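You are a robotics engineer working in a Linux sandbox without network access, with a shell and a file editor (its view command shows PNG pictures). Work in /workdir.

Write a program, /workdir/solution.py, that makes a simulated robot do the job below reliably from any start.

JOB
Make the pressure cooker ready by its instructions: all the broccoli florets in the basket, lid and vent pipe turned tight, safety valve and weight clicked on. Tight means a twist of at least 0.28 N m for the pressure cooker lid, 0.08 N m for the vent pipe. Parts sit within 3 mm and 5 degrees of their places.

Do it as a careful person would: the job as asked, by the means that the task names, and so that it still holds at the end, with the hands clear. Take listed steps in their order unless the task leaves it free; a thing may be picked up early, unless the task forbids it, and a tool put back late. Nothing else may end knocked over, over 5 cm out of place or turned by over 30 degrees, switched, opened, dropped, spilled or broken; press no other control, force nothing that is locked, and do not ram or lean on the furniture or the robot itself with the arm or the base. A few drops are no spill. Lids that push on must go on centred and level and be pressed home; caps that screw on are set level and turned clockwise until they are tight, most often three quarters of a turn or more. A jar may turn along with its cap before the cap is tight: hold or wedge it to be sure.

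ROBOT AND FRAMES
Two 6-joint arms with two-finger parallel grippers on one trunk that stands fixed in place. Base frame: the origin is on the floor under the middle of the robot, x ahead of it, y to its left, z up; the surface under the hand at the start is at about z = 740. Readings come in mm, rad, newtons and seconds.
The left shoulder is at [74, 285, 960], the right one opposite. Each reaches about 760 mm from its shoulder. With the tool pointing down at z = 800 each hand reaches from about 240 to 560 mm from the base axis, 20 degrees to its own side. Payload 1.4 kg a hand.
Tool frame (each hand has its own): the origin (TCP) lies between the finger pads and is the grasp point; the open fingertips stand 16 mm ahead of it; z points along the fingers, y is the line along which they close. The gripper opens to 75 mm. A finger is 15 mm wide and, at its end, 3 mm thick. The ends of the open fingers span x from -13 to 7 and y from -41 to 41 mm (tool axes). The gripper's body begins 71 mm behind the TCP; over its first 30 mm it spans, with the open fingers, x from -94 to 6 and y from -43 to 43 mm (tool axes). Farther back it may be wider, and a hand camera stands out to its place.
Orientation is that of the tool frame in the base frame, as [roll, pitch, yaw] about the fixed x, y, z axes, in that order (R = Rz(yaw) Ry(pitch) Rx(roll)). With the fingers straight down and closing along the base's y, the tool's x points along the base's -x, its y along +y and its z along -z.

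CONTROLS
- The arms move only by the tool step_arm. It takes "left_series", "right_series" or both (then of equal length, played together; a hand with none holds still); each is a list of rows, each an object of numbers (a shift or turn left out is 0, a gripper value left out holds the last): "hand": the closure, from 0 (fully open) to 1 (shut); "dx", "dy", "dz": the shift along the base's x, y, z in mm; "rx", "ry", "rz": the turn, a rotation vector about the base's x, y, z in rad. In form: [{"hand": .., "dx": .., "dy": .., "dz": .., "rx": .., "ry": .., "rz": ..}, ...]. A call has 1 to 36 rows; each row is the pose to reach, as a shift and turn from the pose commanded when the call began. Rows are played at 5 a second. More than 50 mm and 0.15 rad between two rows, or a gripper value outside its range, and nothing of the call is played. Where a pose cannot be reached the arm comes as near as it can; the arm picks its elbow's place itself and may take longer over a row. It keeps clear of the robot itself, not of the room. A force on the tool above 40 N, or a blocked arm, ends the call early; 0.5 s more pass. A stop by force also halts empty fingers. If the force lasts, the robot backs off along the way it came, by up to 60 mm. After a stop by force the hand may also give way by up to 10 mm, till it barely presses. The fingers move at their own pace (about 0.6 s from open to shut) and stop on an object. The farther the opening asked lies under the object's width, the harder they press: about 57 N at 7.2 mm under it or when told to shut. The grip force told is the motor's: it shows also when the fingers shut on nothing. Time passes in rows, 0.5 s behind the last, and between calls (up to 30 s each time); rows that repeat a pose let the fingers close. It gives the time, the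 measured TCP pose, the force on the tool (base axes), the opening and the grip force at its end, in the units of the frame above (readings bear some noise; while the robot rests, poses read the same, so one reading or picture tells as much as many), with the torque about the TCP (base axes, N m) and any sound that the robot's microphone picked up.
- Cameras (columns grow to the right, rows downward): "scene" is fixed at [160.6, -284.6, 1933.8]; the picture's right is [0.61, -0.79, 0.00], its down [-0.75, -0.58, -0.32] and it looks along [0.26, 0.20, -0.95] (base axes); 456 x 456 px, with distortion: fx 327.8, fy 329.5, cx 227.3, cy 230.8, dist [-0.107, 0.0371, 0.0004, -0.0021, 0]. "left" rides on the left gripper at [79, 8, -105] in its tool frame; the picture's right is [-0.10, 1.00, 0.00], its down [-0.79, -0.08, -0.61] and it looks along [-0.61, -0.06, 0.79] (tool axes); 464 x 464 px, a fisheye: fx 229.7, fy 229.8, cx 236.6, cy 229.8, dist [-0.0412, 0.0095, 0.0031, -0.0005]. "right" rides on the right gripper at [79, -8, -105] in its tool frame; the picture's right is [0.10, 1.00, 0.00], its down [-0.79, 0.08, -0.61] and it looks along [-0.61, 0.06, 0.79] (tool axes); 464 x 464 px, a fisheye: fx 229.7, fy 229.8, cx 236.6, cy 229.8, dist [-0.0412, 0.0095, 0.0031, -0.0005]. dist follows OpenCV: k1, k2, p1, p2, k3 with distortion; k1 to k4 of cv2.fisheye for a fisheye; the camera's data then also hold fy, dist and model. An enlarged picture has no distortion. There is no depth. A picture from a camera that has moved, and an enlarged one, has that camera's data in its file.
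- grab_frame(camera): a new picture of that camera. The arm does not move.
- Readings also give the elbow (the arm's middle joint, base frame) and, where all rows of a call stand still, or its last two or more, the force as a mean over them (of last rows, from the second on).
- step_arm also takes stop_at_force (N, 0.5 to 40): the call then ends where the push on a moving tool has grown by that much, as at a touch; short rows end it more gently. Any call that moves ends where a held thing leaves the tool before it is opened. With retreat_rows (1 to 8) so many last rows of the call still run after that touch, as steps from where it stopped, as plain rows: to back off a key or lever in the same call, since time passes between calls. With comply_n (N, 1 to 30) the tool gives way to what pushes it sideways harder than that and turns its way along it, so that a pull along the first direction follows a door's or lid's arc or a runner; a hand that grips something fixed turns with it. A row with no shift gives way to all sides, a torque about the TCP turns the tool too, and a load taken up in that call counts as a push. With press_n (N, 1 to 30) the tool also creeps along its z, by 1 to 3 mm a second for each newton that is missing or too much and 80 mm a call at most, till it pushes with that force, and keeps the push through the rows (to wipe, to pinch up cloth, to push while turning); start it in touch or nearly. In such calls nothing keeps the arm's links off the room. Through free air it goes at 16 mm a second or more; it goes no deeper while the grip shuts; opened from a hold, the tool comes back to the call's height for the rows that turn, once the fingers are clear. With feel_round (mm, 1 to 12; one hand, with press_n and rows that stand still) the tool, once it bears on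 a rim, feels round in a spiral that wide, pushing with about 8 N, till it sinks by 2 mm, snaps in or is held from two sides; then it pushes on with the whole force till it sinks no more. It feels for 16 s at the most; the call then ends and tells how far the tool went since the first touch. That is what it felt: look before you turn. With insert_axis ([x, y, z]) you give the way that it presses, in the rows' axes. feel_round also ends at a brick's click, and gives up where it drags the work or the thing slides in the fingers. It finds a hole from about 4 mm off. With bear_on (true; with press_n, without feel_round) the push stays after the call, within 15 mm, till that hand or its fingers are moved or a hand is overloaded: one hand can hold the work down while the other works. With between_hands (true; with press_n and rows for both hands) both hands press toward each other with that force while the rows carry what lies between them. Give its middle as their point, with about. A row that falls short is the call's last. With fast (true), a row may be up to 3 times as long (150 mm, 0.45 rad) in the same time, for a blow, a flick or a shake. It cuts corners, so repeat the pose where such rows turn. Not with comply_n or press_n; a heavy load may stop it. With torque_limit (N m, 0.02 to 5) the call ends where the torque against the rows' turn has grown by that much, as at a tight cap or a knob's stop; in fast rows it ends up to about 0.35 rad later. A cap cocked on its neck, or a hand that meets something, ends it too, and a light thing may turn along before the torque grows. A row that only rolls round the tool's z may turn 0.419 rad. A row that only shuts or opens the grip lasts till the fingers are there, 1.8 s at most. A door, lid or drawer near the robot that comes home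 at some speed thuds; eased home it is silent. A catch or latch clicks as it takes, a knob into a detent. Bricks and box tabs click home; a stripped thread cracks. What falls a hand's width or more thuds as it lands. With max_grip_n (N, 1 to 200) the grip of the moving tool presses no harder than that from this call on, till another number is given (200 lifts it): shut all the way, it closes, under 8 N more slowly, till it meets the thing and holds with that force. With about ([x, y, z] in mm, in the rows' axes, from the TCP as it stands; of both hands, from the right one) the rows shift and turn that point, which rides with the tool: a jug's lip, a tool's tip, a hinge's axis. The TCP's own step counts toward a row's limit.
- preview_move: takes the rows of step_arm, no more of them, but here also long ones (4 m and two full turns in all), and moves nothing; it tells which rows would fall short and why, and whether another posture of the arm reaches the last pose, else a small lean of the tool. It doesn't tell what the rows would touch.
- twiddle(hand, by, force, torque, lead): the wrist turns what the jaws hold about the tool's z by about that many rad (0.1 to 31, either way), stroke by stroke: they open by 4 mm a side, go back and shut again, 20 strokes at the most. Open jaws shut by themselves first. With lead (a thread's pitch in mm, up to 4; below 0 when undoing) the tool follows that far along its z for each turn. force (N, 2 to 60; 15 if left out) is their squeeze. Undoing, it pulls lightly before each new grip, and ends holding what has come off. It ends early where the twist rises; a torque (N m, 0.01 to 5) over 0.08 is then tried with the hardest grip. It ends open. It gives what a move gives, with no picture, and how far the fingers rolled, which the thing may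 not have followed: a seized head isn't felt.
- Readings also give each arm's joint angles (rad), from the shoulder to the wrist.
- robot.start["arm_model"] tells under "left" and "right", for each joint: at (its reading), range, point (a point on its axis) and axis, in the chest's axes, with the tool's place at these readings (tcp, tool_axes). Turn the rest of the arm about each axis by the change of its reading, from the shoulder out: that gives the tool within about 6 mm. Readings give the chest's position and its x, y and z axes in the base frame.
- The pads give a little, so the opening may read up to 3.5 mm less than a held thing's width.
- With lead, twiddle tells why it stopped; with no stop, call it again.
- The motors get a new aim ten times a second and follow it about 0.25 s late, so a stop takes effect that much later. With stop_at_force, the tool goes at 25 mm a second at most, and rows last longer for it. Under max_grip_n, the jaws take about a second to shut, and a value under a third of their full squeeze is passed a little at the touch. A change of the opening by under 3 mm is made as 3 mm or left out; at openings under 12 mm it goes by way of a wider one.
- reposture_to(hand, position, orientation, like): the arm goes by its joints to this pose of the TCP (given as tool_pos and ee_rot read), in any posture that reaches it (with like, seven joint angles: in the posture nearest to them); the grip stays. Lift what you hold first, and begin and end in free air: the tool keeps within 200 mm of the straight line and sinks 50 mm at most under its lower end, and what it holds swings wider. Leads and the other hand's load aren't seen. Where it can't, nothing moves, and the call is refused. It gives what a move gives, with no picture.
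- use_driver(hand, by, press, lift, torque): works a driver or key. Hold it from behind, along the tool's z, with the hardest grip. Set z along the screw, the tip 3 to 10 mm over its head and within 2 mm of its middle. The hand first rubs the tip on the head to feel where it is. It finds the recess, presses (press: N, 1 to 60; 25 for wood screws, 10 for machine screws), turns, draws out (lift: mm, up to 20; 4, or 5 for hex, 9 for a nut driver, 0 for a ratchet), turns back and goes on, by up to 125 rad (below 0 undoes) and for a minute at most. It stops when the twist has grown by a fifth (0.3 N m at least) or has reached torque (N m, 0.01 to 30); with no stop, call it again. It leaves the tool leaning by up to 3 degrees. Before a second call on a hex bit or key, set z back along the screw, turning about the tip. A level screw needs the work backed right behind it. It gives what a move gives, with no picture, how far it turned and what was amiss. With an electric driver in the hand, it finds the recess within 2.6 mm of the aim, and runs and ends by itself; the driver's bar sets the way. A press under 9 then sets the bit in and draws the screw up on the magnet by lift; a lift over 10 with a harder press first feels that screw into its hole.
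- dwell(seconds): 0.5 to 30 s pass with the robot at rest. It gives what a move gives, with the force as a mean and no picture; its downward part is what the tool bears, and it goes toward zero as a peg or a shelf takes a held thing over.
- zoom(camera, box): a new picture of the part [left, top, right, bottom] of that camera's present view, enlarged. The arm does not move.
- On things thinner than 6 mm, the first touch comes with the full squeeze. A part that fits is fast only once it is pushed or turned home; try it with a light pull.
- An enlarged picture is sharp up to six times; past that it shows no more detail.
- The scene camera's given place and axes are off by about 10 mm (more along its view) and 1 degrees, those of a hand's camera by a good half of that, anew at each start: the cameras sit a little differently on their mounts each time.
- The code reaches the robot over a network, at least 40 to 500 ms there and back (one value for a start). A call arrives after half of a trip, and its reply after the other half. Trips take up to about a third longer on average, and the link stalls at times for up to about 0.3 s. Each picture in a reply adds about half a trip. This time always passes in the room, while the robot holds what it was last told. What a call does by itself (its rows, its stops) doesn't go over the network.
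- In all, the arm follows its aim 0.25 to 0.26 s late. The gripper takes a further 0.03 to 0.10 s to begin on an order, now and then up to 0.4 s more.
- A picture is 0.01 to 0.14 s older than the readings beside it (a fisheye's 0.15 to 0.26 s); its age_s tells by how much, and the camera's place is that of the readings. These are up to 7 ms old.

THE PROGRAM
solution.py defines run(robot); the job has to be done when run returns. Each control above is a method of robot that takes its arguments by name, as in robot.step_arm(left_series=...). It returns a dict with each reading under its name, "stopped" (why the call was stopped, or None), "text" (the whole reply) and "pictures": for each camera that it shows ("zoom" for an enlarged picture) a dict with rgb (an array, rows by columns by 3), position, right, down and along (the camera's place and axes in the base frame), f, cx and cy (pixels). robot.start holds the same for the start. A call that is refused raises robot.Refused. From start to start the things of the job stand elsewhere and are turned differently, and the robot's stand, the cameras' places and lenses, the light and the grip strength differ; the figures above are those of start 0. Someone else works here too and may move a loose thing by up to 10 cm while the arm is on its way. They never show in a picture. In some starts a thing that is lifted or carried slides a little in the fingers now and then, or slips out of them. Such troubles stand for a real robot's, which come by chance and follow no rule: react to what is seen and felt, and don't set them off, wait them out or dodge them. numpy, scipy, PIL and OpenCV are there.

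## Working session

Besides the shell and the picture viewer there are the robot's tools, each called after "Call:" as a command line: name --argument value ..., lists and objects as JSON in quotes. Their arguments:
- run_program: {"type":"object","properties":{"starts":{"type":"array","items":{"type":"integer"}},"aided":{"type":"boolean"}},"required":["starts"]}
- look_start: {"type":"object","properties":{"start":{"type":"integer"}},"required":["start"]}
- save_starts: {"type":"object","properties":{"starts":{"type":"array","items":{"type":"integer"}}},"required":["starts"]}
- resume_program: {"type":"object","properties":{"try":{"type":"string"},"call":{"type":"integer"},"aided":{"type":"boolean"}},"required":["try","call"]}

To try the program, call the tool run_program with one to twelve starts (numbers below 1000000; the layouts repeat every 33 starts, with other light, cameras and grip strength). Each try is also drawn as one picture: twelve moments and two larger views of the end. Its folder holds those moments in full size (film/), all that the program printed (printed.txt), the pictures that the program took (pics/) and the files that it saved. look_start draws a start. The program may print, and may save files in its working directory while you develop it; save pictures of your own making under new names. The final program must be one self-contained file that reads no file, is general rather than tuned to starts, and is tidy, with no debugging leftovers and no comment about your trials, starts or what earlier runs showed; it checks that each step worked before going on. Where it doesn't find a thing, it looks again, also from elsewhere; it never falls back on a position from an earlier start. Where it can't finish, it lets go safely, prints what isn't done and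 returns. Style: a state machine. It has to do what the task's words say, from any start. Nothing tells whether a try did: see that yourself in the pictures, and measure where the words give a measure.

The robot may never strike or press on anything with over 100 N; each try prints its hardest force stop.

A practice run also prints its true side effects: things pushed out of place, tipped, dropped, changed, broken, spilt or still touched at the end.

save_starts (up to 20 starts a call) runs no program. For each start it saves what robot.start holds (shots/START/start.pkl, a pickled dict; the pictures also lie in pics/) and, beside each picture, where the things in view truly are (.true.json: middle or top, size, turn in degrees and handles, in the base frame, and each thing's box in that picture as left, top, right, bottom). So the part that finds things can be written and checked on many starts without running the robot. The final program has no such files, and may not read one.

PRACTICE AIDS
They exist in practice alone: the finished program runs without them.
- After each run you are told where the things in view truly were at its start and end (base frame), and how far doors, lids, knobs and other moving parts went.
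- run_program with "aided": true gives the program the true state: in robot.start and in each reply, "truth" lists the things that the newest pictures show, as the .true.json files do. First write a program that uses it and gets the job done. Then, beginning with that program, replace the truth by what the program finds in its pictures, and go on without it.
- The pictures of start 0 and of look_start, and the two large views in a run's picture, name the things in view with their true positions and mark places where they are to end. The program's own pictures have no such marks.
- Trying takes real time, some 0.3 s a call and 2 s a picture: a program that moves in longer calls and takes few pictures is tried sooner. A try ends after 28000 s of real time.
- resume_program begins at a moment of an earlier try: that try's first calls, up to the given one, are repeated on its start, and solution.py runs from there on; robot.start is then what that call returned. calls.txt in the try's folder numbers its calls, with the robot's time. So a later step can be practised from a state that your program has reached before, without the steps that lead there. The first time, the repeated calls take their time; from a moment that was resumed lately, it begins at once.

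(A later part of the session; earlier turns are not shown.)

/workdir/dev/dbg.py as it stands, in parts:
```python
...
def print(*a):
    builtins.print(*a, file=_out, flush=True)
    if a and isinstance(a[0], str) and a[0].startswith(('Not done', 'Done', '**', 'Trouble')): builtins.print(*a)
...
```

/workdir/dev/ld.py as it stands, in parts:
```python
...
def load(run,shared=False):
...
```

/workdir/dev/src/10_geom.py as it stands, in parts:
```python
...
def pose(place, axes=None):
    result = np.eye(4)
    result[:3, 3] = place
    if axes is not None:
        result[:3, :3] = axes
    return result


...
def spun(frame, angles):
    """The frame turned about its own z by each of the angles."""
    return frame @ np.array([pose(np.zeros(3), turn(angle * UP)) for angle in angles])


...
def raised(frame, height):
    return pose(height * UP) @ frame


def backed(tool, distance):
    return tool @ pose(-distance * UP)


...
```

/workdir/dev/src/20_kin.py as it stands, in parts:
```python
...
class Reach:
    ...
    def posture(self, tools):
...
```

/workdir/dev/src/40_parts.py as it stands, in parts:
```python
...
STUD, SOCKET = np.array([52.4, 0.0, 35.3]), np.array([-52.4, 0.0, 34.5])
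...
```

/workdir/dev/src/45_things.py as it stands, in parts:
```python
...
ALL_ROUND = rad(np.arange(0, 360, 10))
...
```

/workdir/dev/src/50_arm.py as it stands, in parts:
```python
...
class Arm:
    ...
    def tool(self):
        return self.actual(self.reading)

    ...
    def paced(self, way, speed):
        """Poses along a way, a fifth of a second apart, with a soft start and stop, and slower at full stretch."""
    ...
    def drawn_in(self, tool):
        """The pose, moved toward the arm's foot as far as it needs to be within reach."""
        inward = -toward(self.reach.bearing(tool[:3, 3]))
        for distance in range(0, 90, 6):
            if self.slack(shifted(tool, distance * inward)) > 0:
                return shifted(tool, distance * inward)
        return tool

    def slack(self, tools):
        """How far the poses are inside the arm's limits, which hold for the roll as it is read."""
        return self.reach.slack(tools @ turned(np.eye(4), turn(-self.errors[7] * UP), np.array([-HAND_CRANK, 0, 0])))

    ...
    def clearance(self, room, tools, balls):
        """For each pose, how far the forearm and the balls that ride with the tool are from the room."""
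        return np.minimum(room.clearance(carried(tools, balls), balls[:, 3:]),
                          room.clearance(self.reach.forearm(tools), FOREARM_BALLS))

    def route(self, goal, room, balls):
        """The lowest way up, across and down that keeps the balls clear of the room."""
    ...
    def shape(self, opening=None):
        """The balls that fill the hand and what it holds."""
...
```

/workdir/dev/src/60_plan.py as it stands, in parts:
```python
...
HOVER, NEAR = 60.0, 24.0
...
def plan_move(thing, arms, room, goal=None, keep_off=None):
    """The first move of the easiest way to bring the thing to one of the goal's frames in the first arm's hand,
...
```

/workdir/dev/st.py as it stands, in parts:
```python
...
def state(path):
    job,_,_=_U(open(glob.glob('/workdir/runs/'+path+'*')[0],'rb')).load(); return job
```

Call:
run_program --starts '[4,44,67,36]' --aided true

```text
start 4: the program ran to its end; ended at 1065 s after 521 calls; force stops 1, the hardest at 57 N; side effects: pc lid is still touched; picture: runs/033_start4/film.png
truly, at the start (base frame, mm): pressure cooker pot middle [520.0, 60.0, 797.0], turned -90.0 degrees; steamer trivet middle [377.0, 272.0, 752.0], turned -78.0 degrees; steamer basket middle [373.0, -147.0, 777.0], turned -89.0 degrees; broccoli floret middle [330.0, 135.0, 768.0], turned -90.0 degrees; broccoli floret middle [276.0, 70.0, 764.0], turned 106.0 degrees; broccoli floret middle [345.0, -25.0, 768.0], turned -169.0 degrees; sealing ring middle [586.0, -204.0, 759.0], turned -75.0 degrees; pressure cooker lid middle [720.0, 348.0, 769.0], turned 140.0 degrees; safety valve middle [522.0, 322.0, 750.0], turned 68.0 degrees; vent pipe middle [405.0, -336.0, 748.0], turned -108.0 degrees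; pressure weight middle [353.0, -319.0, 756.0], turned 45.0 degrees; cream prep board middle [335.0, 60.0, 744.0], turned -90.0 degrees; long drying board middle [586.0, -204.0, 747.0], turned -75.0 degrees; valve holder middle [360.0, 410.0, 744.0], turned -90.0 degrees
truly, at the end (base frame, mm): pressure cooker pot middle [377.0, 302.0, 797.0], turned 2.0 degrees; pressure cooker lid middle [377.0, 302.0, 874.0], turned 60.0 degrees; safety valve middle [522.0, 322.0, 750.0], turned 68.0 degrees; vent pipe middle [403.0, 347.0, 887.0], turned 21.0 degrees; pressure weight middle [353.0, -319.0, 756.0], turned 45.0 degrees; valve holder middle [360.0, 410.0, 744.0], turned -90.0 degrees; cream prep board middle [335.0, 61.0, 744.0], turned -90.0 degrees
Trouble: step_arm was refused: row 1 steps farther than a row can; nothing moved.
Trouble: the left arm was stopped: stopped in row 11 (left hand): the force on the tool passed its limit at 57 N (the readings are from after the stop); the commanded pose is now the measured one.
Trouble: the fingers missed the safety valve.
Trouble: the fingers missed the safety valve.
Not done: safety valve clicked on, weight clicked on

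start 44: the program ran to its end; ended at 198 s after 86 calls; force stops 0; side effects: none; picture: runs/033_start44/film.png
truly, at the start (base frame, mm): pressure cooker pot middle [620.0, 60.0, 797.0], turned -90.0 degrees; steamer trivet middle [554.0, 275.0, 752.0], turned -93.0 degrees; steamer basket middle [474.0, -146.0, 777.0], turned -90.0 degrees; broccoli floret middle [430.0, 135.0, 768.0], turned -90.0 degrees; broccoli floret middle [430.0, 60.0, 769.0], turned -90.0 degrees; broccoli floret middle [430.0, -15.0, 768.0], turned -90.0 degrees; sealing ring middle [653.0, -333.0, 759.0], turned -84.0 degrees; pressure cooker lid middle [790.0, 476.0, 769.0], turned 52.0 degrees; safety valve middle [513.0, 461.0, 750.0], turned 28.0 degrees; vent pipe middle [445.0, -260.0, 748.0], turned 116.0 degrees; pressure weight middle [456.0, -341.0, 756.0], turned -167.0 degrees; valve holder middle [460.0, 410.0, 744.0], turned -90.0 degrees
truly, at the end (base frame, mm): pressure cooker pot middle [620.0, 60.0, 797.0], turned -90.0 degrees; steamer trivet middle [554.0, 275.0, 752.0], turned -93.0 degrees; steamer basket middle [474.0, -146.0, 777.0], turned -90.0 degrees; broccoli floret middle [430.0, 135.0, 768.0], turned -90.0 degrees; broccoli floret middle [430.0, 60.0, 769.0], turned -90.0 degrees; broccoli floret middle [430.0, -15.0, 768.0], turned -90.0 degrees; sealing ring middle [653.0, -333.0, 759.0], turned -84.0 degrees; pressure cooker lid middle [808.0, 476.0, 769.0], turned 53.0 degrees; vent pipe middle [445.0, -260.0, 748.0], turned 116.0 degrees; pressure weight middle [456.0, -341.0, 756.0], turned -167.0 degrees; valve holder middle [460.0, 410.0, 744.0], turned -90.0 degrees
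Trouble: the lid is out of reach.
Trouble: the lid is out of reach.
Trouble: the lid is out of reach.
Trouble: the lid is out of reach.
Not done: trivet in the pot, basket on the trivet, florets in the basket, sealing ring on the pot, lid on the pot, lid turned tight, vent pipe turned tight, safety valve clicked on, weight clicked on

start 67: the program ran to its end; ended at 1062 s after 601 calls; force stops 0; side effects: none; picture: runs/033_start67/film.png
truly, at the start (base frame, mm): pressure cooker pot middle [620.0, 10.0, 797.0], turned -90.0 degrees; steamer trivet middle [479.0, 215.0, 752.0], turned -69.0 degrees; steamer basket middle [485.0, -190.0, 777.0], turned -90.0 degrees; broccoli floret middle [430.0, 85.0, 768.0], turned -90.0 degrees; broccoli floret middle [430.0, 10.0, 769.0], turned -90.0 degrees; broccoli floret middle [423.0, -71.0, 768.0], turned -18.0 degrees; sealing ring middle [658.0, -318.0, 759.0], turned -89.0 degrees; pressure cooker lid middle [740.0, 280.0, 769.0], turned -162.0 degrees; safety valve middle [466.0, 430.0, 750.0], turned -24.0 degrees; vent pipe middle [486.0, -396.0, 748.0], turned 150.0 degrees; pressure weight middle [431.0, -359.0, 756.0], turned -26.0 degrees; cream prep board middle [435.0, 10.0, 744.0], turned -90.0 degrees; valve holder middle [460.0, 360.0, 744.0], turned -90.0 degrees
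truly, at the end (base frame, mm): pressure cooker pot middle [444.0, 253.0, 797.0], turned -15.0 degrees; pressure cooker lid middle [444.0, 253.0, 874.0], turned 123.0 degrees; safety valve middle [472.0, 209.0, 882.0], turned -163.0 degrees; vent pipe middle [416.0, 297.0, 887.0], turned -130.0 degrees; pressure weight middle [416.0, 297.0, 903.0], turned -27.0 degrees; valve holder middle [460.0, 360.0, 744.0], turned -90.0 degrees
Done.

start 36: the program ran to its end; ended at 890 s after 543 calls; force stops 0; side effects: none; picture: runs/033_start36/film.png
truly, at the start (base frame, mm): pressure cooker pot middle [520.0, 160.0, 797.0], turned -90.0 degrees; steamer trivet middle [417.0, 362.0, 752.0], turned -73.0 degrees; steamer basket middle [362.0, -50.0, 777.0], turned -89.0 degrees; broccoli floret middle [330.0, 235.0, 768.0], turned -90.0 degrees; broccoli floret middle [330.0, 160.0, 769.0], turned -90.0 degrees; broccoli floret middle [313.0, 81.0, 768.0], turned -159.0 degrees; sealing ring middle [557.0, -228.0, 759.0], turned -83.0 degrees; pressure cooker lid middle [668.0, 444.0, 769.0], turned -66.0 degrees; safety valve middle [494.0, 583.0, 750.0], turned 83.0 degrees; vent pipe middle [505.0, -37.0, 748.0], turned -71.0 degrees; pressure weight middle [388.0, -223.0, 756.0], turned 3.0 degrees; valve holder middle [360.0, 510.0, 744.0], turned -90.0 degrees; cream prep board middle [335.0, 160.0, 744.0], turned -90.0 degrees; long drying board middle [557.0, -228.0, 747.0], turned -83.0 degrees
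truly, at the end (base frame, mm): pressure cooker pot middle [409.0, 392.0, 797.0], turned -158.0 degrees; pressure cooker lid middle [409.0, 392.0, 874.0], turned 102.0 degrees; safety valve middle [420.0, 341.0, 882.0], turned -74.0 degrees; vent pipe middle [399.0, 443.0, 887.0], turned 15.0 degrees; pressure weight middle [399.0, 443.0, 903.0], turned -165.0 degrees; valve holder middle [360.0, 510.0, 744.0], turned -90.0 degrees; long drying board middle [557.0, -229.0, 747.0], turned -83.0 degrees; cream prep board middle [335.0, 160.0, 744.0], turned -90.0 degrees
Done.
```

```bash
cd /workdir; grep -v '^   #' runs/033_start4/debug.txt | sed -n '/== put_valve/,$p' | cut -c1-220 | head -60; echo; grep -v '^   #' runs/033_start4/debug.txt | grep -n 'way\|plan safety' | cut -c1-200; echo ----; cat runs/033_start44/debug.txt | cut -c1-220 | head -40
```

```text
== put_valve call 471 cpu 36
   plan safety valve: left cost 19.0 lean 15 roll 58 spot (array([310., 510., 740.]), '')
Trouble: step_arm was refused: row 1 steps farther than a row can; nothing moved.
== recover call 475 cpu 39
   lid [  0.    0.  105.6] 0.6231401024079162 60.400086255621595
== put_valve call 479 cpu 39
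   plan safety valve: left cost 20.6 lean 15 roll 58 spot (array([310., 510., 740.]), '')
   !! stopped left stopped in row 11 (left hand): the force on the tool passed its limit at 57 N (the readings are from after the stop); the commanded pose is now the measured one
Trouble: the left arm was stopped: stopped in row 11 (left hand): the force on the tool passed its limit at 57 N (the readings are from after the stop); the commanded pose is now the measured one.
== recover call 480 cpu 42
   ~~ ['left hand out of reach, approached as far as the arm can: row 1 (row 1: joint 4 at its end (1 is at the shoulder); short by 5.0 mm and 0.0 rad)']
   ~~ ['left hand out of reach, approached as far as the arm can: row 1 (row 1: joint 4 at its end (1 is at the shoulder); short by 18.0 mm and 0.0 rad)']
   ~~ ['left hand out of reach, approached as far as the arm can: row 1 (row 1: joint 4 at its end (1 is at the shoulder); short by 5.0 mm and 0.017 rad)']
   ~~ ['left hand out of reach, approached as far as the arm can: row 1 (row 1: joint 4 at its end (1 is at the shoulder); short by 5.0 mm and 0.017 rad)']
   ~~ ['left hand out of reach, approached as far as the arm can: row 1 (row 1: joint 4 at its end (1 is at the shoulder); short by 4.0 mm and 0.017 rad)']
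   lid [  0.    0.  106.1] 0.38647703961501684 60.40029385689269
== put_valve call 487 cpu 42
   plan safety valve: left cost 17.8 lean 15 roll 58 spot (array([310., 510., 740.]), '')
   ~~ ['left hand out of reach, approached as far as the arm can: row 2 (row 2: joint 4 at its end (1 is at the shoulder); short by 18.0 mm and 0.087 rad)']
   ~~ ['left hand out of reach, approached as far as the arm can: row 1 (row 1: joint 4 at its end (1 is at the shoulder); short by 5.0 mm and 0.0 rad)']
   ~~ ['left hand out of reach, approached as far as the arm can: row 1 (row 1: joint 4 at its end (1 is at the shoulder); short by 5.0 mm and 0.0 rad)']
   ~~ ['left hand out of reach, approached as far as the arm can: row 1 (row 1: joint 4 at its end (1 is at the shoulder); short by 5.0 mm and 0.0 rad)']
   ~~ ['left hand out of reach, approached as far as the arm can: row 1 (row 1: joint 4 at its end (1 is at the shoulder); short by 5.0 mm and 0.0 rad)']
Trouble: the fingers missed the safety valve.
== recover call 495 cpu 45
   ~~ ['left hand out of reach, approached as far as the arm can: row 1 (row 1: joint 4 at its end (1 is at the shoulder); short by 5.0 mm and 0.0 rad)']
   ~~ ['left hand out of reach, approached as far as the arm can: row 1 (row 1: joint 4 at its end (1 is at the shoulder); short by 16.0 mm and 0.0 rad)']
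   ~~ ['left hand out of reach, approached as far as the arm can: row 1 (row 1: joint 4 at its end (1 is at the shoulder); short by 5.0 mm and 0.017 rad)']
   ~~ ['left hand out of reach, approached as far as the arm can: row 1 (row 1: joint 4 at its end (1 is at the shoulder); short by 5.0 mm and 0.017 rad)']
   ~~ ['left hand out of reach, approached as far as the arm can: row 1 (row 1: joint 4 at its end (1 is at the shoulder); short by 5.0 mm and 0.017 rad)']
   lid [  0.    0.  106.2] 0.4183594417380453 60.400152219485385
== put_valve call 502 cpu 46
   plan safety valve: left cost 21.4 lean 35 roll 66 spot (array([310., 465., 740.]), '')
   ~~ ['left hand out of reach, approached as far as the arm can: row 1 (row 1: joint 4 at its end (1 is at the shoulder); short by 16.0 mm and 0.0 rad)']
   ~~ ['left hand out of reach, approached as far as the arm can: row 1 (row 1: joint 4 at its end (1 is at the shoulder); short by 6.0 mm and 0.035 rad)']
   ~~ ['left hand out of reach, approached as far as the arm can: row 1 (row 1: joint 4 at its end (1 is at the shoulder); short by 6.0 mm and 0.035 rad)']
   ~~ ['left hand out of reach, approached as far as the arm can: row 1 (row 1: joint 4 at its end (1 is at the shoulder); short by 6.0 mm and 0.035 rad)']
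   ~~ ['left hand out of reach, approached as far as the arm can: row 1 (row 1: joint 4 at its end (1 is at the shoulder); short by 5.0 mm and 0.017 rad)']
   ~~ ['left hand out of reach, approached as far as the arm can: row 1 (row 1: joint 4 at its end (1 is at the shoulder); short by 5.0 mm and 0.017 rad)']
   ~~ ['left hand out of reach, approached as far as the arm can: row 1 (row 1: joint 4 at its end (1 is at the shoulder); short by 5.0 mm and 0.017 rad)']
   ~~ ['left hand out of reach, approached as far as the arm can: row 1 (row 1: joint 4 at its end (1 is at the shoulder); short by 5.0 mm and 0.017 rad)']
   ~~ ['left hand out of reach, approached as far as the arm can: row 1 (row 1: joint 4 at its end (1 is at the shoulder); short by 5.0 mm and 0.0 rad)']
Trouble: the fingers missed the safety valve.
== finish call 514 cpu 49
   ~~ ['left hand out of reach, approached as far as the arm can: row 1 (row 1: joint 4 at its end (1 is at the shoulder); short by 5.0 mm and 0.0 rad)']
   ~~ ['left hand out of reach, approached as far as the arm can: row 1 (row 1: joint 4 at its end (1 is at the shoulder); short by 17.0 mm and 0.0 rad)']
   ~~ ['left hand out of reach, approached as far as the arm can: row 1 (row 1: joint 4 at its end (1 is at the shoulder); short by 6.0 mm and 0.017 rad)']
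   ~~ ['left hand out of reach, approached as far as the arm can: row 1 (row 1: joint 4 at its end (1 is at the shoulder); short by 6.0 mm and 0.017 rad)']
   ~~ ['left hand out of reach, approached as far as the arm can: row 1 (row 1: joint 4 at its end (1 is at the shoulder); short by 6.0 mm and 0.017 rad)']
Not done: safety valve clicked on, weight clicked on

3:== clear_way call 32 cpu 13
4:   way [382. 294.] 322.15587841912804 ['trivet']
86:   plan safety valve: left cost 19.0 lean 15 roll 58 spot (array([310., 510., 740.]), '')
91:   plan safety valve: left cost 20.6 lean 15 roll 58 spot (array([310., 510., 740.]), '')
102:   plan safety valve: left cost 17.8 lean 15 roll 58 spot (array([310., 510., 740.]), '')
117:   plan safety valve: left cost 21.4 lean 35 roll 66 spot (array([310., 465., 740.]), '')
----
== look_around call 0 cpu 0
== draw_lid call 32 cpu 12
   #20 lid s0.59 v1.00 at [804.6 469.  738.2] tilt [0.2 0.3] d [10.2  3.8 -1.8] true [790.0, 476.0, 769.0] y52 t0 err [14.7 -6.8 -1.8]
   far lid [804.6 469.  738.2] 48.99974434080116
   pull FarLid inf -105.51835176812267 33.2528095204616 [-26.7  13.7  -0. ] [41.8 30.4 29.5] [-4.6 -0.  53.9]
   pull FarthestLid 27.97320069540063 10.611194622518724 15.232659729946704 [-111.6  -46.9   -0. ] [75.   3.6 91. ] [-21.   12.1  52. ]
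   #21 far_lid s0.60 v0.90 at [811.2 480.9 741.2] tilt [-0.1 -0.9] d [ 6.5 11.8  3. ] true [790.0, 476.0, 769.0] y52 t0 err [21.2  4.5  1.2]
   #22 far_lid s0.54 v0.88 at [809.3 480.4 742.3] tilt [ 0.1 -0.8] d [-1.9  0.5  2.1] true [790.0, 476.0, 769.0] y52 t0 err [19.3  4.   2.3]
   shut 23.2 force 55.0 moved [-1.  -0.1 -2. ] F [ 4.4  0.1 -0.7]
   !! stopped left stopped in row 6 (left hand): the held thing left the tool; the commanded pose is now the measured one
   #23 far_lid s0.64 v1.00 at [823.  482.1 739.8] tilt [ 0.1 -0.9] d [25.9  6.9  7.7] true [805.0, 480.0, 769.0] y52 t0 err [18.1  1.6 -0.2]
   #24 lid s0.57 v1.00 at [820.4 472.4 736.4] tilt [0.1 0.5] d [-2.6 -8.7 -3.3] true [805.0, 480.0, 769.0] y52 t0 err [15.5 -7.4 -3.6]
   far lid [820.4 472.4 736.4] 49.30476856335396
   pull FarLid inf -121.9822762682337 31.362153486945317 [-26.7  13.7  -0. ] [41.7 30.5 29.7] [-4.6 -0.  53.9]
   pull FarthestLid 37.50841833424112 -6.608219919434873 13.342003696423149 [-123.6  -51.9   -0. ] [75.   4.1 91.1] [-21.   12.1  52. ]
   #25 far_lid s0.61 v0.90 at [824.8 482.4 738.3] tilt [ 0.  -0.4] d [4.3 9.9 2. ] true [805.0, 480.0, 769.0] y52 t0 err [19.8  2.1 -1.7]
   #26 lid s0.57 v1.00 at [820.5 471.5 735.4] tilt [0.2 0.4] d [ -4.1 -10.5  -3.3] true [805.0, 480.0, 769.0] y52 t0 err [15.6 -8.3 -4.6]
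   far lid [820.5 471.5 735.4] 49.318983459023954
   pull FarLid inf -122.00191983702166 30.427558374862997 [-26.7  13.8  -0. ] [41.7 30.6 29.7] [-4.6 -0.  53.9]
   pull FarthestLid 37.93141839715295 -6.821429669667282 12.407408584345944 [-123.6  -51.7   -0. ] [75.   4.2 91.1] [-21.   12.1  52. ]
   #27 far_lid s0.60 v0.89 at [824.9 482.6 739. ] tilt [-0.1 -0.4] d [ 4.3 11.   3.6] true [805.0, 480.0, 769.0] y52 t0 err [19.8  2.4 -1. ]
   #28 lid s0.57 v1.00 at [820.5 472.3 735.5] tilt [0.2 0.3] d [ -4.2 -10.   -3.7] true [805.0, 480.0, 769.0] y52 t0 err [15.6 -7.6 -4.5]
   far lid [820.5 472.3 735.5] 49.32314610924887
   pull FarLid inf -122.09441288498374 30.489086990606097 [-26.7  13.7  -0. ] [41.7 30.6 29.7] [-4.6 -0.  53.9]
   pull FarthestLid 38.86562200957075 -6.027900759107979 12.468937200069263 [-130.7  -29.6   -0. ] [ 74.1 -19.3 -95.4] [-13.9  19.9  52. ]
   #29 far_lid s0.64 v0.91 at [824.1 477.2 739.6] tilt [-0.   0.1] d [3.5 4.9 4.2] true [805.0, 480.0, 769.0] y52 t0 err [19.1 -2.7 -0.4]
   #30 far_lid s0.58 v0.85 at [820.4 477.1 745.1] tilt [-0.5  0.1] d [-3.8 -0.3  5.3] true [805.0, 480.0, 769.0] y52 t0 err [15.1 -2.9  5.1]
   shut 23.9 force 54.5 moved [ 0.   0.1 -2.2] F [-4.1  0.   4. ]
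   !! stopped left stopped in row 15 (left hand): the held thing left the tool; the commanded pose is now the measured one
   #31 far_lid s0.68 v1.00 at [825.6 472.3 738.7] tilt [0.2 0.2] d [27.5  4.1  8.7] true [808.0, 476.0, 769.0] y53 t0 err [17.7 -3.7 -1.3]
   #32 lid s0.56 v1.00 at [824.4 467.7 735.3] tilt [0.1 0.4] d [-1.1 -4.6 -3.3] true [808.0, 476.0, 769.0] y53 t0 err [16.4 -8.1 -4.7]
   far lid [824.4 467.7 735.3] 49.812184870144584
   pull FarLid inf -126.30294691804431 30.30282380689448 [-26.6  13.9  -0. ] [41.3 31.2 30.5] [-4.6 -0.  53.9]
   pull FarthestLid inf -220.56318604235696 19.23555441345877 [-26.6  13.9  -0. ] [ 23.3  68.1 -24.9] [-19.4 -11.2  52.9]
Trouble: the lid is out of reach.
== recover call 79 cpu 18
== draw_lid call 79 cpu 18
   #33 lid s0.57 v1.00 at [824.1 468.1 734.5] tilt [0.2 0.3] d [-0.3  0.3 -0.8] true [808.0, 476.0, 769.0] y53 t0 err [16.2 -7.7 -5.5]
   far lid [824.1 468.1 734.5] 49.81250914883567
   pull FarLid inf -126.06833138230479 29.52151412715841 [-26.6  13.9  -0. ] [41.3 31.2 30.5] [-4.6 -0.  53.9]
```

View /workdir/runs/033_start4/film.png

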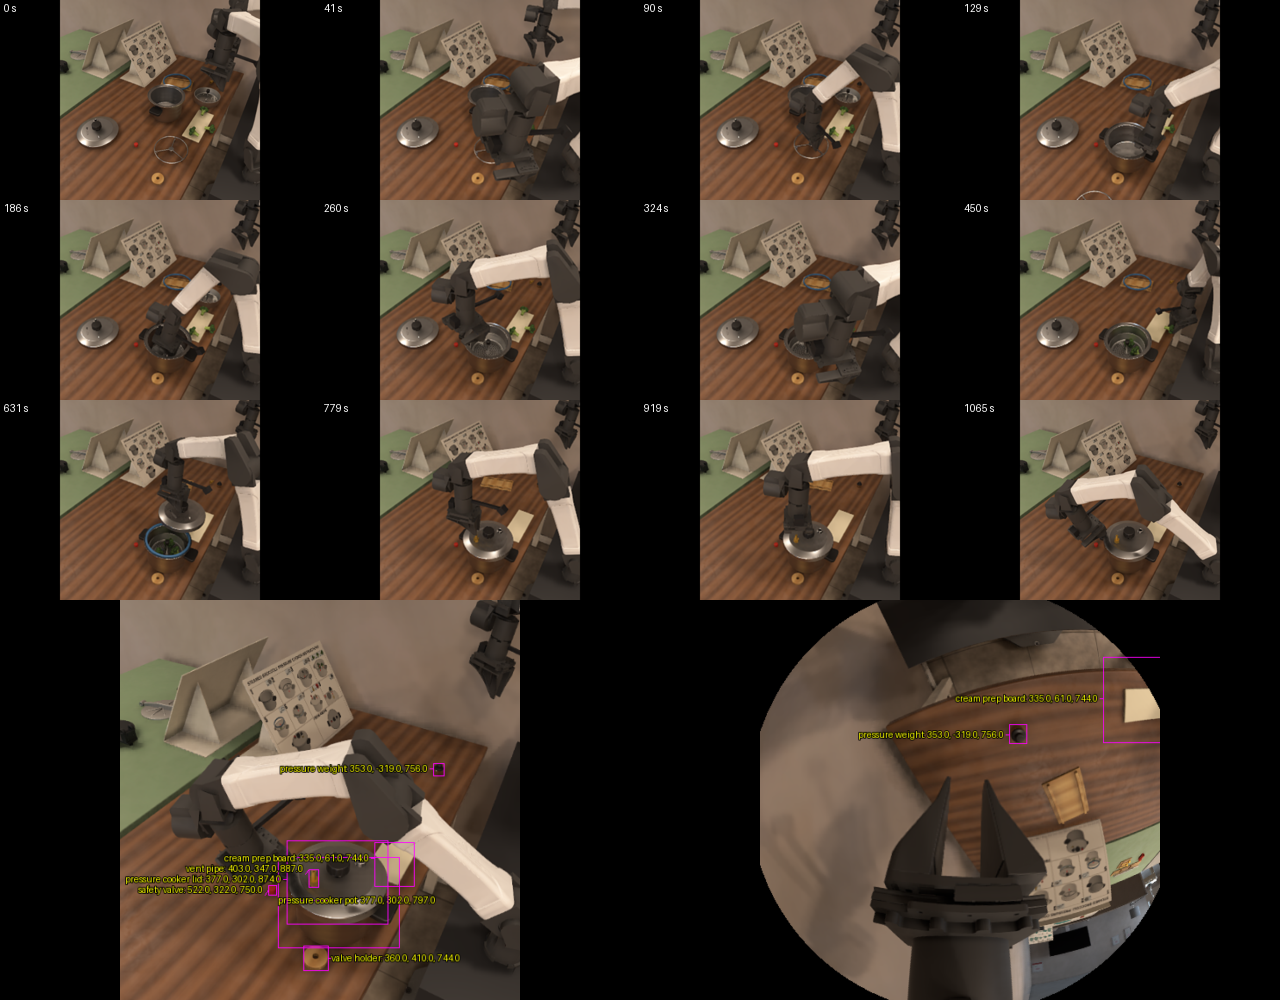

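```bash
cd /workdir && sed -n '470,486p' runs/033_start4/calls.txt | cut -c1-330; grep -n -A12 '== put_valve call 471' runs/033_start4/debug.txt | cut -c1-200; ls runs/033_start4/*.pkl | tail -12; cat dev/st.py
```

```text
470 975.2 s grab_frame
471 975.8 s zoom
472 984.4 s step_arm
473 985.9 s step_arm
474 986.3 s zoom
475 997.8 s step_arm
476 1000.8 s step_arm
477 1003.2 s step_arm
478 1005.5 s step_arm
479 1005.9 s grab_frame
480 1012.0 s step_arm
481 1013.7 s step_arm
482 1014.9 s step_arm
483 1016.6 s step_arm
484 1017.7 s step_arm
485 1018.9 s step_arm
486 1020.0 s step_arm
284:== put_valve call 471 cpu 36
285-   #114 valve s0.79 v1.00 at [530.8 320.  740.5] tilt [ 0.5 -0.1] d [0.1 1.7 0.5] true [522.0, 322.0, 750.0] y68 t0 err [ 8.8 -2.   0.5]
286-   #114 valve s0.79 v1.00 at [530.8 320.  740.4] tilt [ 0.5 -0.1] d [0.1 1.7 0.4] true [522.0, 322.0, 750.0] y68 t0 err [ 8.8 -2.   0.4]
287-   plan safety valve: left cost 19.0 lean 15 roll 58 spot (array([310., 510., 740.]), '')
288-Trouble: step_arm was refused: row 1 steps farther than a row can; nothing moved.
289-== recover call 475 cpu 39
290-   #115 lid s0.62 v1.00 at [389.7 302.8 846. ] tilt [ 0.5 -0.4] d [-0.2  1.5  0.1] true [379.0, 303.0, 874.0] y61 t0 err [11.  -0.4  1. ]
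291-   lid [  0.    0.  105.6] 0.6231401024079162 60.400086255621595
292-== put_valve call 479 cpu 39
293-   plan safety valve: left cost 20.6 lean 15 roll 58 spot (array([310., 510., 740.]), '')
294-   !! stopped left stopped in row 11 (left hand): the force on the tool passed its limit at 57 N (the readings are from after the stop); the commanded pose is now the measured one
295-Trouble: the left arm was stopped: stopped in row 11 (left hand): the force on the tool passed its limit at 57 N (the readings are from after the stop); the commanded pose is now the measured one.
296-== recover call 480 cpu 42
runs/033_start4/state_241_put_ring.pkl
runs/033_start4/state_284_put_lid.pkl
runs/033_start4/state_327_tighten_lid.pkl
runs/033_start4/state_342_put_pipe.pkl
runs/033_start4/state_471_put_valve.pkl
runs/033_start4/state_475_recover.pkl
runs/033_start4/state_479_put_valve.pkl
runs/033_start4/state_480_recover.pkl
runs/033_start4/state_487_put_valve.pkl
runs/033_start4/state_495_recover.pkl
runs/033_start4/state_502_put_valve.pkl
runs/033_start4/state_514_finish.pkl
# offline: job=state('027_start9/state_148_put_florets')
exec(open('/workdir/dev/ld.py').read())
class _U(pickle.Unpickler):
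    def persistent_load(self,k): return None if k=='robot' else globals()[k]
def state(path):
    job,_,_=_U(open(glob.glob('/workdir/runs/'+path+'*')[0],'rb')).load(); return job
```

```bash
cd /workdir && cat > tmp/m1.py <<'EOF'
exec(open('dev/st.py').read())
np.set_printoptions(precision=1,suppress=True,linewidth=200)
for s in ('471_put','479_put'):
    job=state('033_start4/state_'+s); arm=job.left; v=job.valve
    mouths=spun(pose(SOCKET),ALL_ROUND)
    m=plan_move(v,job.arms,job.room(v),job.lid.frame@raised(mouths,-4.5))
    P=lambda t:(lambda p:(np.degrees(p[0]).round(1),p[1].round(),p[2].round(),np.degrees(p[3:]).round(1)))(arm.reach.posture(t))
    print('now',arm.tool[:3,3],P(arm.tool)); print('tool',m.tool[:3,3],P(m.tool),arm.slack(m.tool))
    h=backed(m.tool,HOVER); g=arm.drawn_in(h); print('hover',h[:3,3],P(h),arm.slack(h),'drawn',g[:3,3],arm.slack(g))
    room=job.room(); way=arm.route(g,room,arm.shape(38))
    for w in way: print('  ',w[:3,3],P(w),arm.slack(w).round(1),arm.clearance(room,w[None],arm.shape(38)).round(1))
EOF
python3 tmp/m1.py
```

```text
now [414.3 347.4 943.2] (np.float64(14.8), np.float64(358.0), np.float64(150.0), array([-0.2,  0. , 86.6]))Traceback (most recent call last):
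  File "/workdir/tmp/m1.py", line 8, in <module>
    print('now',arm.tool[:3,3],P(arm.tool)); print('tool',m.tool[:3,3],P(m.tool),arm.slack(m.tool))
                                                          ^^^^^^
AttributeError: 'NoneType' object has no attribute 'tool'
```

```bash
cd /workdir && sed -i "s/for s in ('471_put','479_put')/for s in ('475_rec','479_put')/; s/(np.degrees(p\[0\]).round(1),p\[1\].round(),p\[2\].round(),np.degrees(p\[3:\]).round(1))/np.r_[np.degrees(p[0]),p[1],p[2],np.degrees(p[3:])]/" tmp/m1.py && python3 tmp/m1.py
```

```text
now [490.  334.2 880.6] [ 14.5 477.7  67.  -10.4 -13.3  55.6]
tool [532.  322.8 765.8] [ 11.8 512.2 -45.2  -8.3 -12.7  58.5] 5.649639481766144
hover [537.5 337.5 823.7] [ 13.2 520.7  12.8  -8.6 -12.5  57. ] -13.662074620907738 drawn [525.5 336.5 823.7] 1.9351816489651696
   [490.  334.2 880.6] [ 14.5 477.7  67.  -10.4 -13.3  55.6] 2.9 [9.1]
   [490.  334.2 883.7] [ 14.5 477.7  70.1 -10.4 -13.3  55.6] 1.7 [12.2]
   [501.6 334.7 883.7] [ 13.9 485.2  72.8  -8.7 -12.4  56.4] 0.1 [12.]
   [525.5 336.5 823.7] [ 13.4 508.9  12.8  -8.6 -12.4  56.8] 1.9 [12.9]
now [388.9 360.3 964. ] [ 17.7 345.  170.5   0.2  -0.   72. ]
tool [532.  322.8 765.8] [ 11.8 512.2 -45.2  -8.3 -12.7  58.5] 5.649639481766144
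hover [537.5 337.5 823.7] [ 13.2 520.7  12.8  -8.6 -12.5  57. ] -13.662074620907738 drawn [525.5 336.5 823.7] 1.9351816489651696
   [388.9 360.3 964. ] [ 17.7 345.  170.5   0.2  -0.   72. ] 22.1 [51.1]
   [388.9 360.3 964. ] [ 17.7 345.  170.5   0.2  -0.   72. ] 22.1 [51.1]
   [408.3 350.1 957.2] [ 16.8 374.  159.3  -2.8  -4.1  66.4] 16.5 [48.1]
   [427.8 340.2 950.5] [ 15.9 403.  146.6  -5.9  -8.1  60.8] 9.5 [40.4]
   [447.8 330.4 943.7] [ 15.  432.  132.8  -9.  -12.2  55.2] 0.3 [30.]
   [525.5 336.5 823.7] [ 13.4 508.9  12.8  -8.6 -12.4  56.8] 1.9 [3.7]
```

```bash
cd /workdir && cat > tmp/m2.py <<'EOF'
exec(open('dev/st.py').read())
np.set_printoptions(precision=2,suppress=True,linewidth=200)
for s in ('475_rec','479_put','480_rec','487_put','495_rec','514_fin'):
    job=state('033_start4/state_'+s); arm=job.left
    P=lambda t:(lambda p:np.r_[np.degrees(p[0]),p[1],p[2],np.degrees(p[3:])])(arm.reach.posture(t))
    print(s,arm.tool[:3,3],P(arm.reading),arm.reach.slack(arm.reading),arm.slack(arm.tool),np.array(arm.readings['left_joint angles']),arm.force,arm.clearance(job.room(),arm.tool[None],arm.shape()))
print(np.degrees(arm.errors[:8]))
import pickle
st=pickle.load(open('shots/0/start.pkl','rb')); print(st['arm_model']['left']['range'])
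L=pickle.load(open('runs/033_start4/log.pkl','rb')); e=L[114]
job=state('033_start4/state_475_rec'); arm=job.left
arm.readings['left_tool_pos']=e['tool'][:3,3]; arm.readings['left_ee_rot']=Rotation.from_matrix(e['tool'][:3,:3]).as_euler('xyz')
v=job.valve; mouths=spun(pose(SOCKET),ALL_ROUND)
m=plan_move(v,job.arms,job.room(v),job.lid.frame@raised(mouths,-4.5))
g=arm.drawn_in(backed(m.tool,HOVER)); room=job.room(); way=arm.route(g,room,arm.shape(38))
for w in way: print('  ',w[:3,3],P(w),arm.slack(w).round(1),arm.clearance(room,w[None],arm.shape(38)).round(1))
p=arm.paced(way,170); print(len(p),[w[:3,3].round() for w in p[33:39]])
EOF
python3 tmp/m2.py
```

```text
475_rec [490.04 334.15 880.62] [ 15.03 474.39  64.01 -12.69 -14.49  54.89] 0.4473626455802515 2.8585661153559316 [-0.26  0.97  0.    0.89  1.5   1.32  0.96] [-1.5  6.7 20.8] [9.11]
479_put [388.93 360.29 963.99] [ 18.22 340.   164.86  -2.07  -1.18  71.32] 20.494531545216745 22.058594969505975 [-0.32  0.27  0.    1.6   1.31  1.55  1.25] [2.1 0.5 0.1] [51.07]
480_rec [487.74 333.65 879.35] [ 15.33 481.05  58.38 -16.55 -15.18  55.48] -10.733441812517452 -8.258770400626636 [-0.27  1.05  0.    0.76  1.62  1.31  0.97] [8.6 4.9 5.6] [8.97]
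487_put [502.61 330.54 883.25] [ 15.33 480.5   63.47 -11.57 -17.55  56.82] -0.21904395495930817 2.176729209972028 [-0.27  1.    0.    0.83  1.51  1.26  0.99] [ 8.6  4.  12.8] [10.28]
495_rec [489.1  332.71 881.94] [ 15.35 476.57  62.2  -14.63 -15.61  56.18] -4.695303590374578 -2.2681975631756 [-0.27  1.    0.    0.84  1.55  1.3   0.98] [ 1.1  2.6 10.7] [10.45]
514_fin [490.08 332.19 881.54] [ 15.33 477.1   61.62 -14.56 -15.81  56.33] -4.626933049283566 -2.1941954235660033 [-0.27  1.    0.    0.84  1.55  1.29  0.99] [0.8 1.7 9. ] [9.87]
[-0.01 -0.39 -0.64  1.21 -0.64 -2.51  1.28 -0.82]
[[-2.58309, 3.01942], [-1.53589, 2.05949], [0.0, 0.0], [0.03491, 3.05433], [-1.53589, 1.53589], [0.03491, 3.10669], [-2.05949, 2.05949]]
   [524.94 318.51 879.51] [ -3.18 457.6   86.12   0.14  -0.15 -96.77] 25.7 [21.7]
   [524.94 318.51 913.72] [ -3.18 457.6  120.32   0.14  -0.15 -96.77] 15.7 [45.8]
   [517.46 324.45 913.72] [ -2.3  457.8  120.79  -0.31  -0.76 -89.14] 14.4 [43.5]
   [509.9  329.36 913.72] [ -1.42 457.99 121.13  -0.76  -1.37 -81.51] 13.2 [42.4]
   [502.39 333.26 913.72] [ -0.55 458.19 121.31  -1.21  -1.98 -73.88] 12.0 [39.5]
   [495.11 336.16 913.72] [  0.33 458.38 121.31  -1.66  -2.58 -66.24] 10.9 [36.9]
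   [488.17 338.13 913.72] [  1.21 458.58 121.13  -2.1   -3.19 -58.61] 9.9 [35.4]
   [481.73 339.23 913.72] [  2.09 458.78 120.74  -2.55  -3.8  -50.98] 8.9 [34.7]
   [475.9  339.56 913.72] [  2.96 458.97 120.16  -3.    -4.41 -43.35] 8.1 [34.8]
   [470.79 339.22 913.72] [  3.84 459.17 119.38  -3.45  -5.01 -35.71] 7.3 [35.]
   [466.49 338.33 913.72] [  4.72 459.36 118.41  -3.89  -5.62 -28.08] 6.6 [35.3]
   [463.07 337.04 913.72] [  5.59 459.56 117.27  -4.34  -6.23 -20.45] 6.0 [35.5]
   [460.59 335.47 913.72] [  6.47 459.76 115.98  -4.79  -6.84 -12.82] 5.4 [33.8]
   [459.07 333.78 913.72] [  7.35 459.95 114.56  -5.24  -7.45  -5.18] 4.9 [31.2]
   [458.52 332.13 913.72] [  8.22 460.15 113.04  -5.69  -8.05   2.45] 4.4 [27.3]
   [458.92 330.64 913.72] [  9.1  460.34 111.47  -6.13  -8.66  10.08] 3.9 [24.5]
   [460.23 329.48 913.72] [  9.98 460.54 109.86  -6.58  -9.27  17.71] 3.5 [23.]
   [462.4  328.78 913.72] [ 10.85 460.74 108.26  -7.03  -9.88  25.35] 3.0 [22.9]
   [465.33 328.66 913.72] [ 11.73 460.93 106.72  -7.48 -10.49  32.98] 2.6 [24.]
   [468.94 329.22 913.72] [ 12.61 461.13 105.26  -7.93 -11.09  40.61] 2.0 [26.2]
   [473.1  330.57 913.72] [ 13.48 461.33 103.92  -8.37 -11.7   48.24] 1.5 [29.3]
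   [477.69 332.78 913.72] [ 14.36 461.52 102.75  -8.82 -12.31  55.88] 0.8 [32.9]
   [525.54 336.53 823.72] [ 13.43 508.88  12.75  -8.62 -12.45  56.81] 1.9 [12.9]
35 [array([518., 336., 839.]), array([526., 337., 824.])]
```

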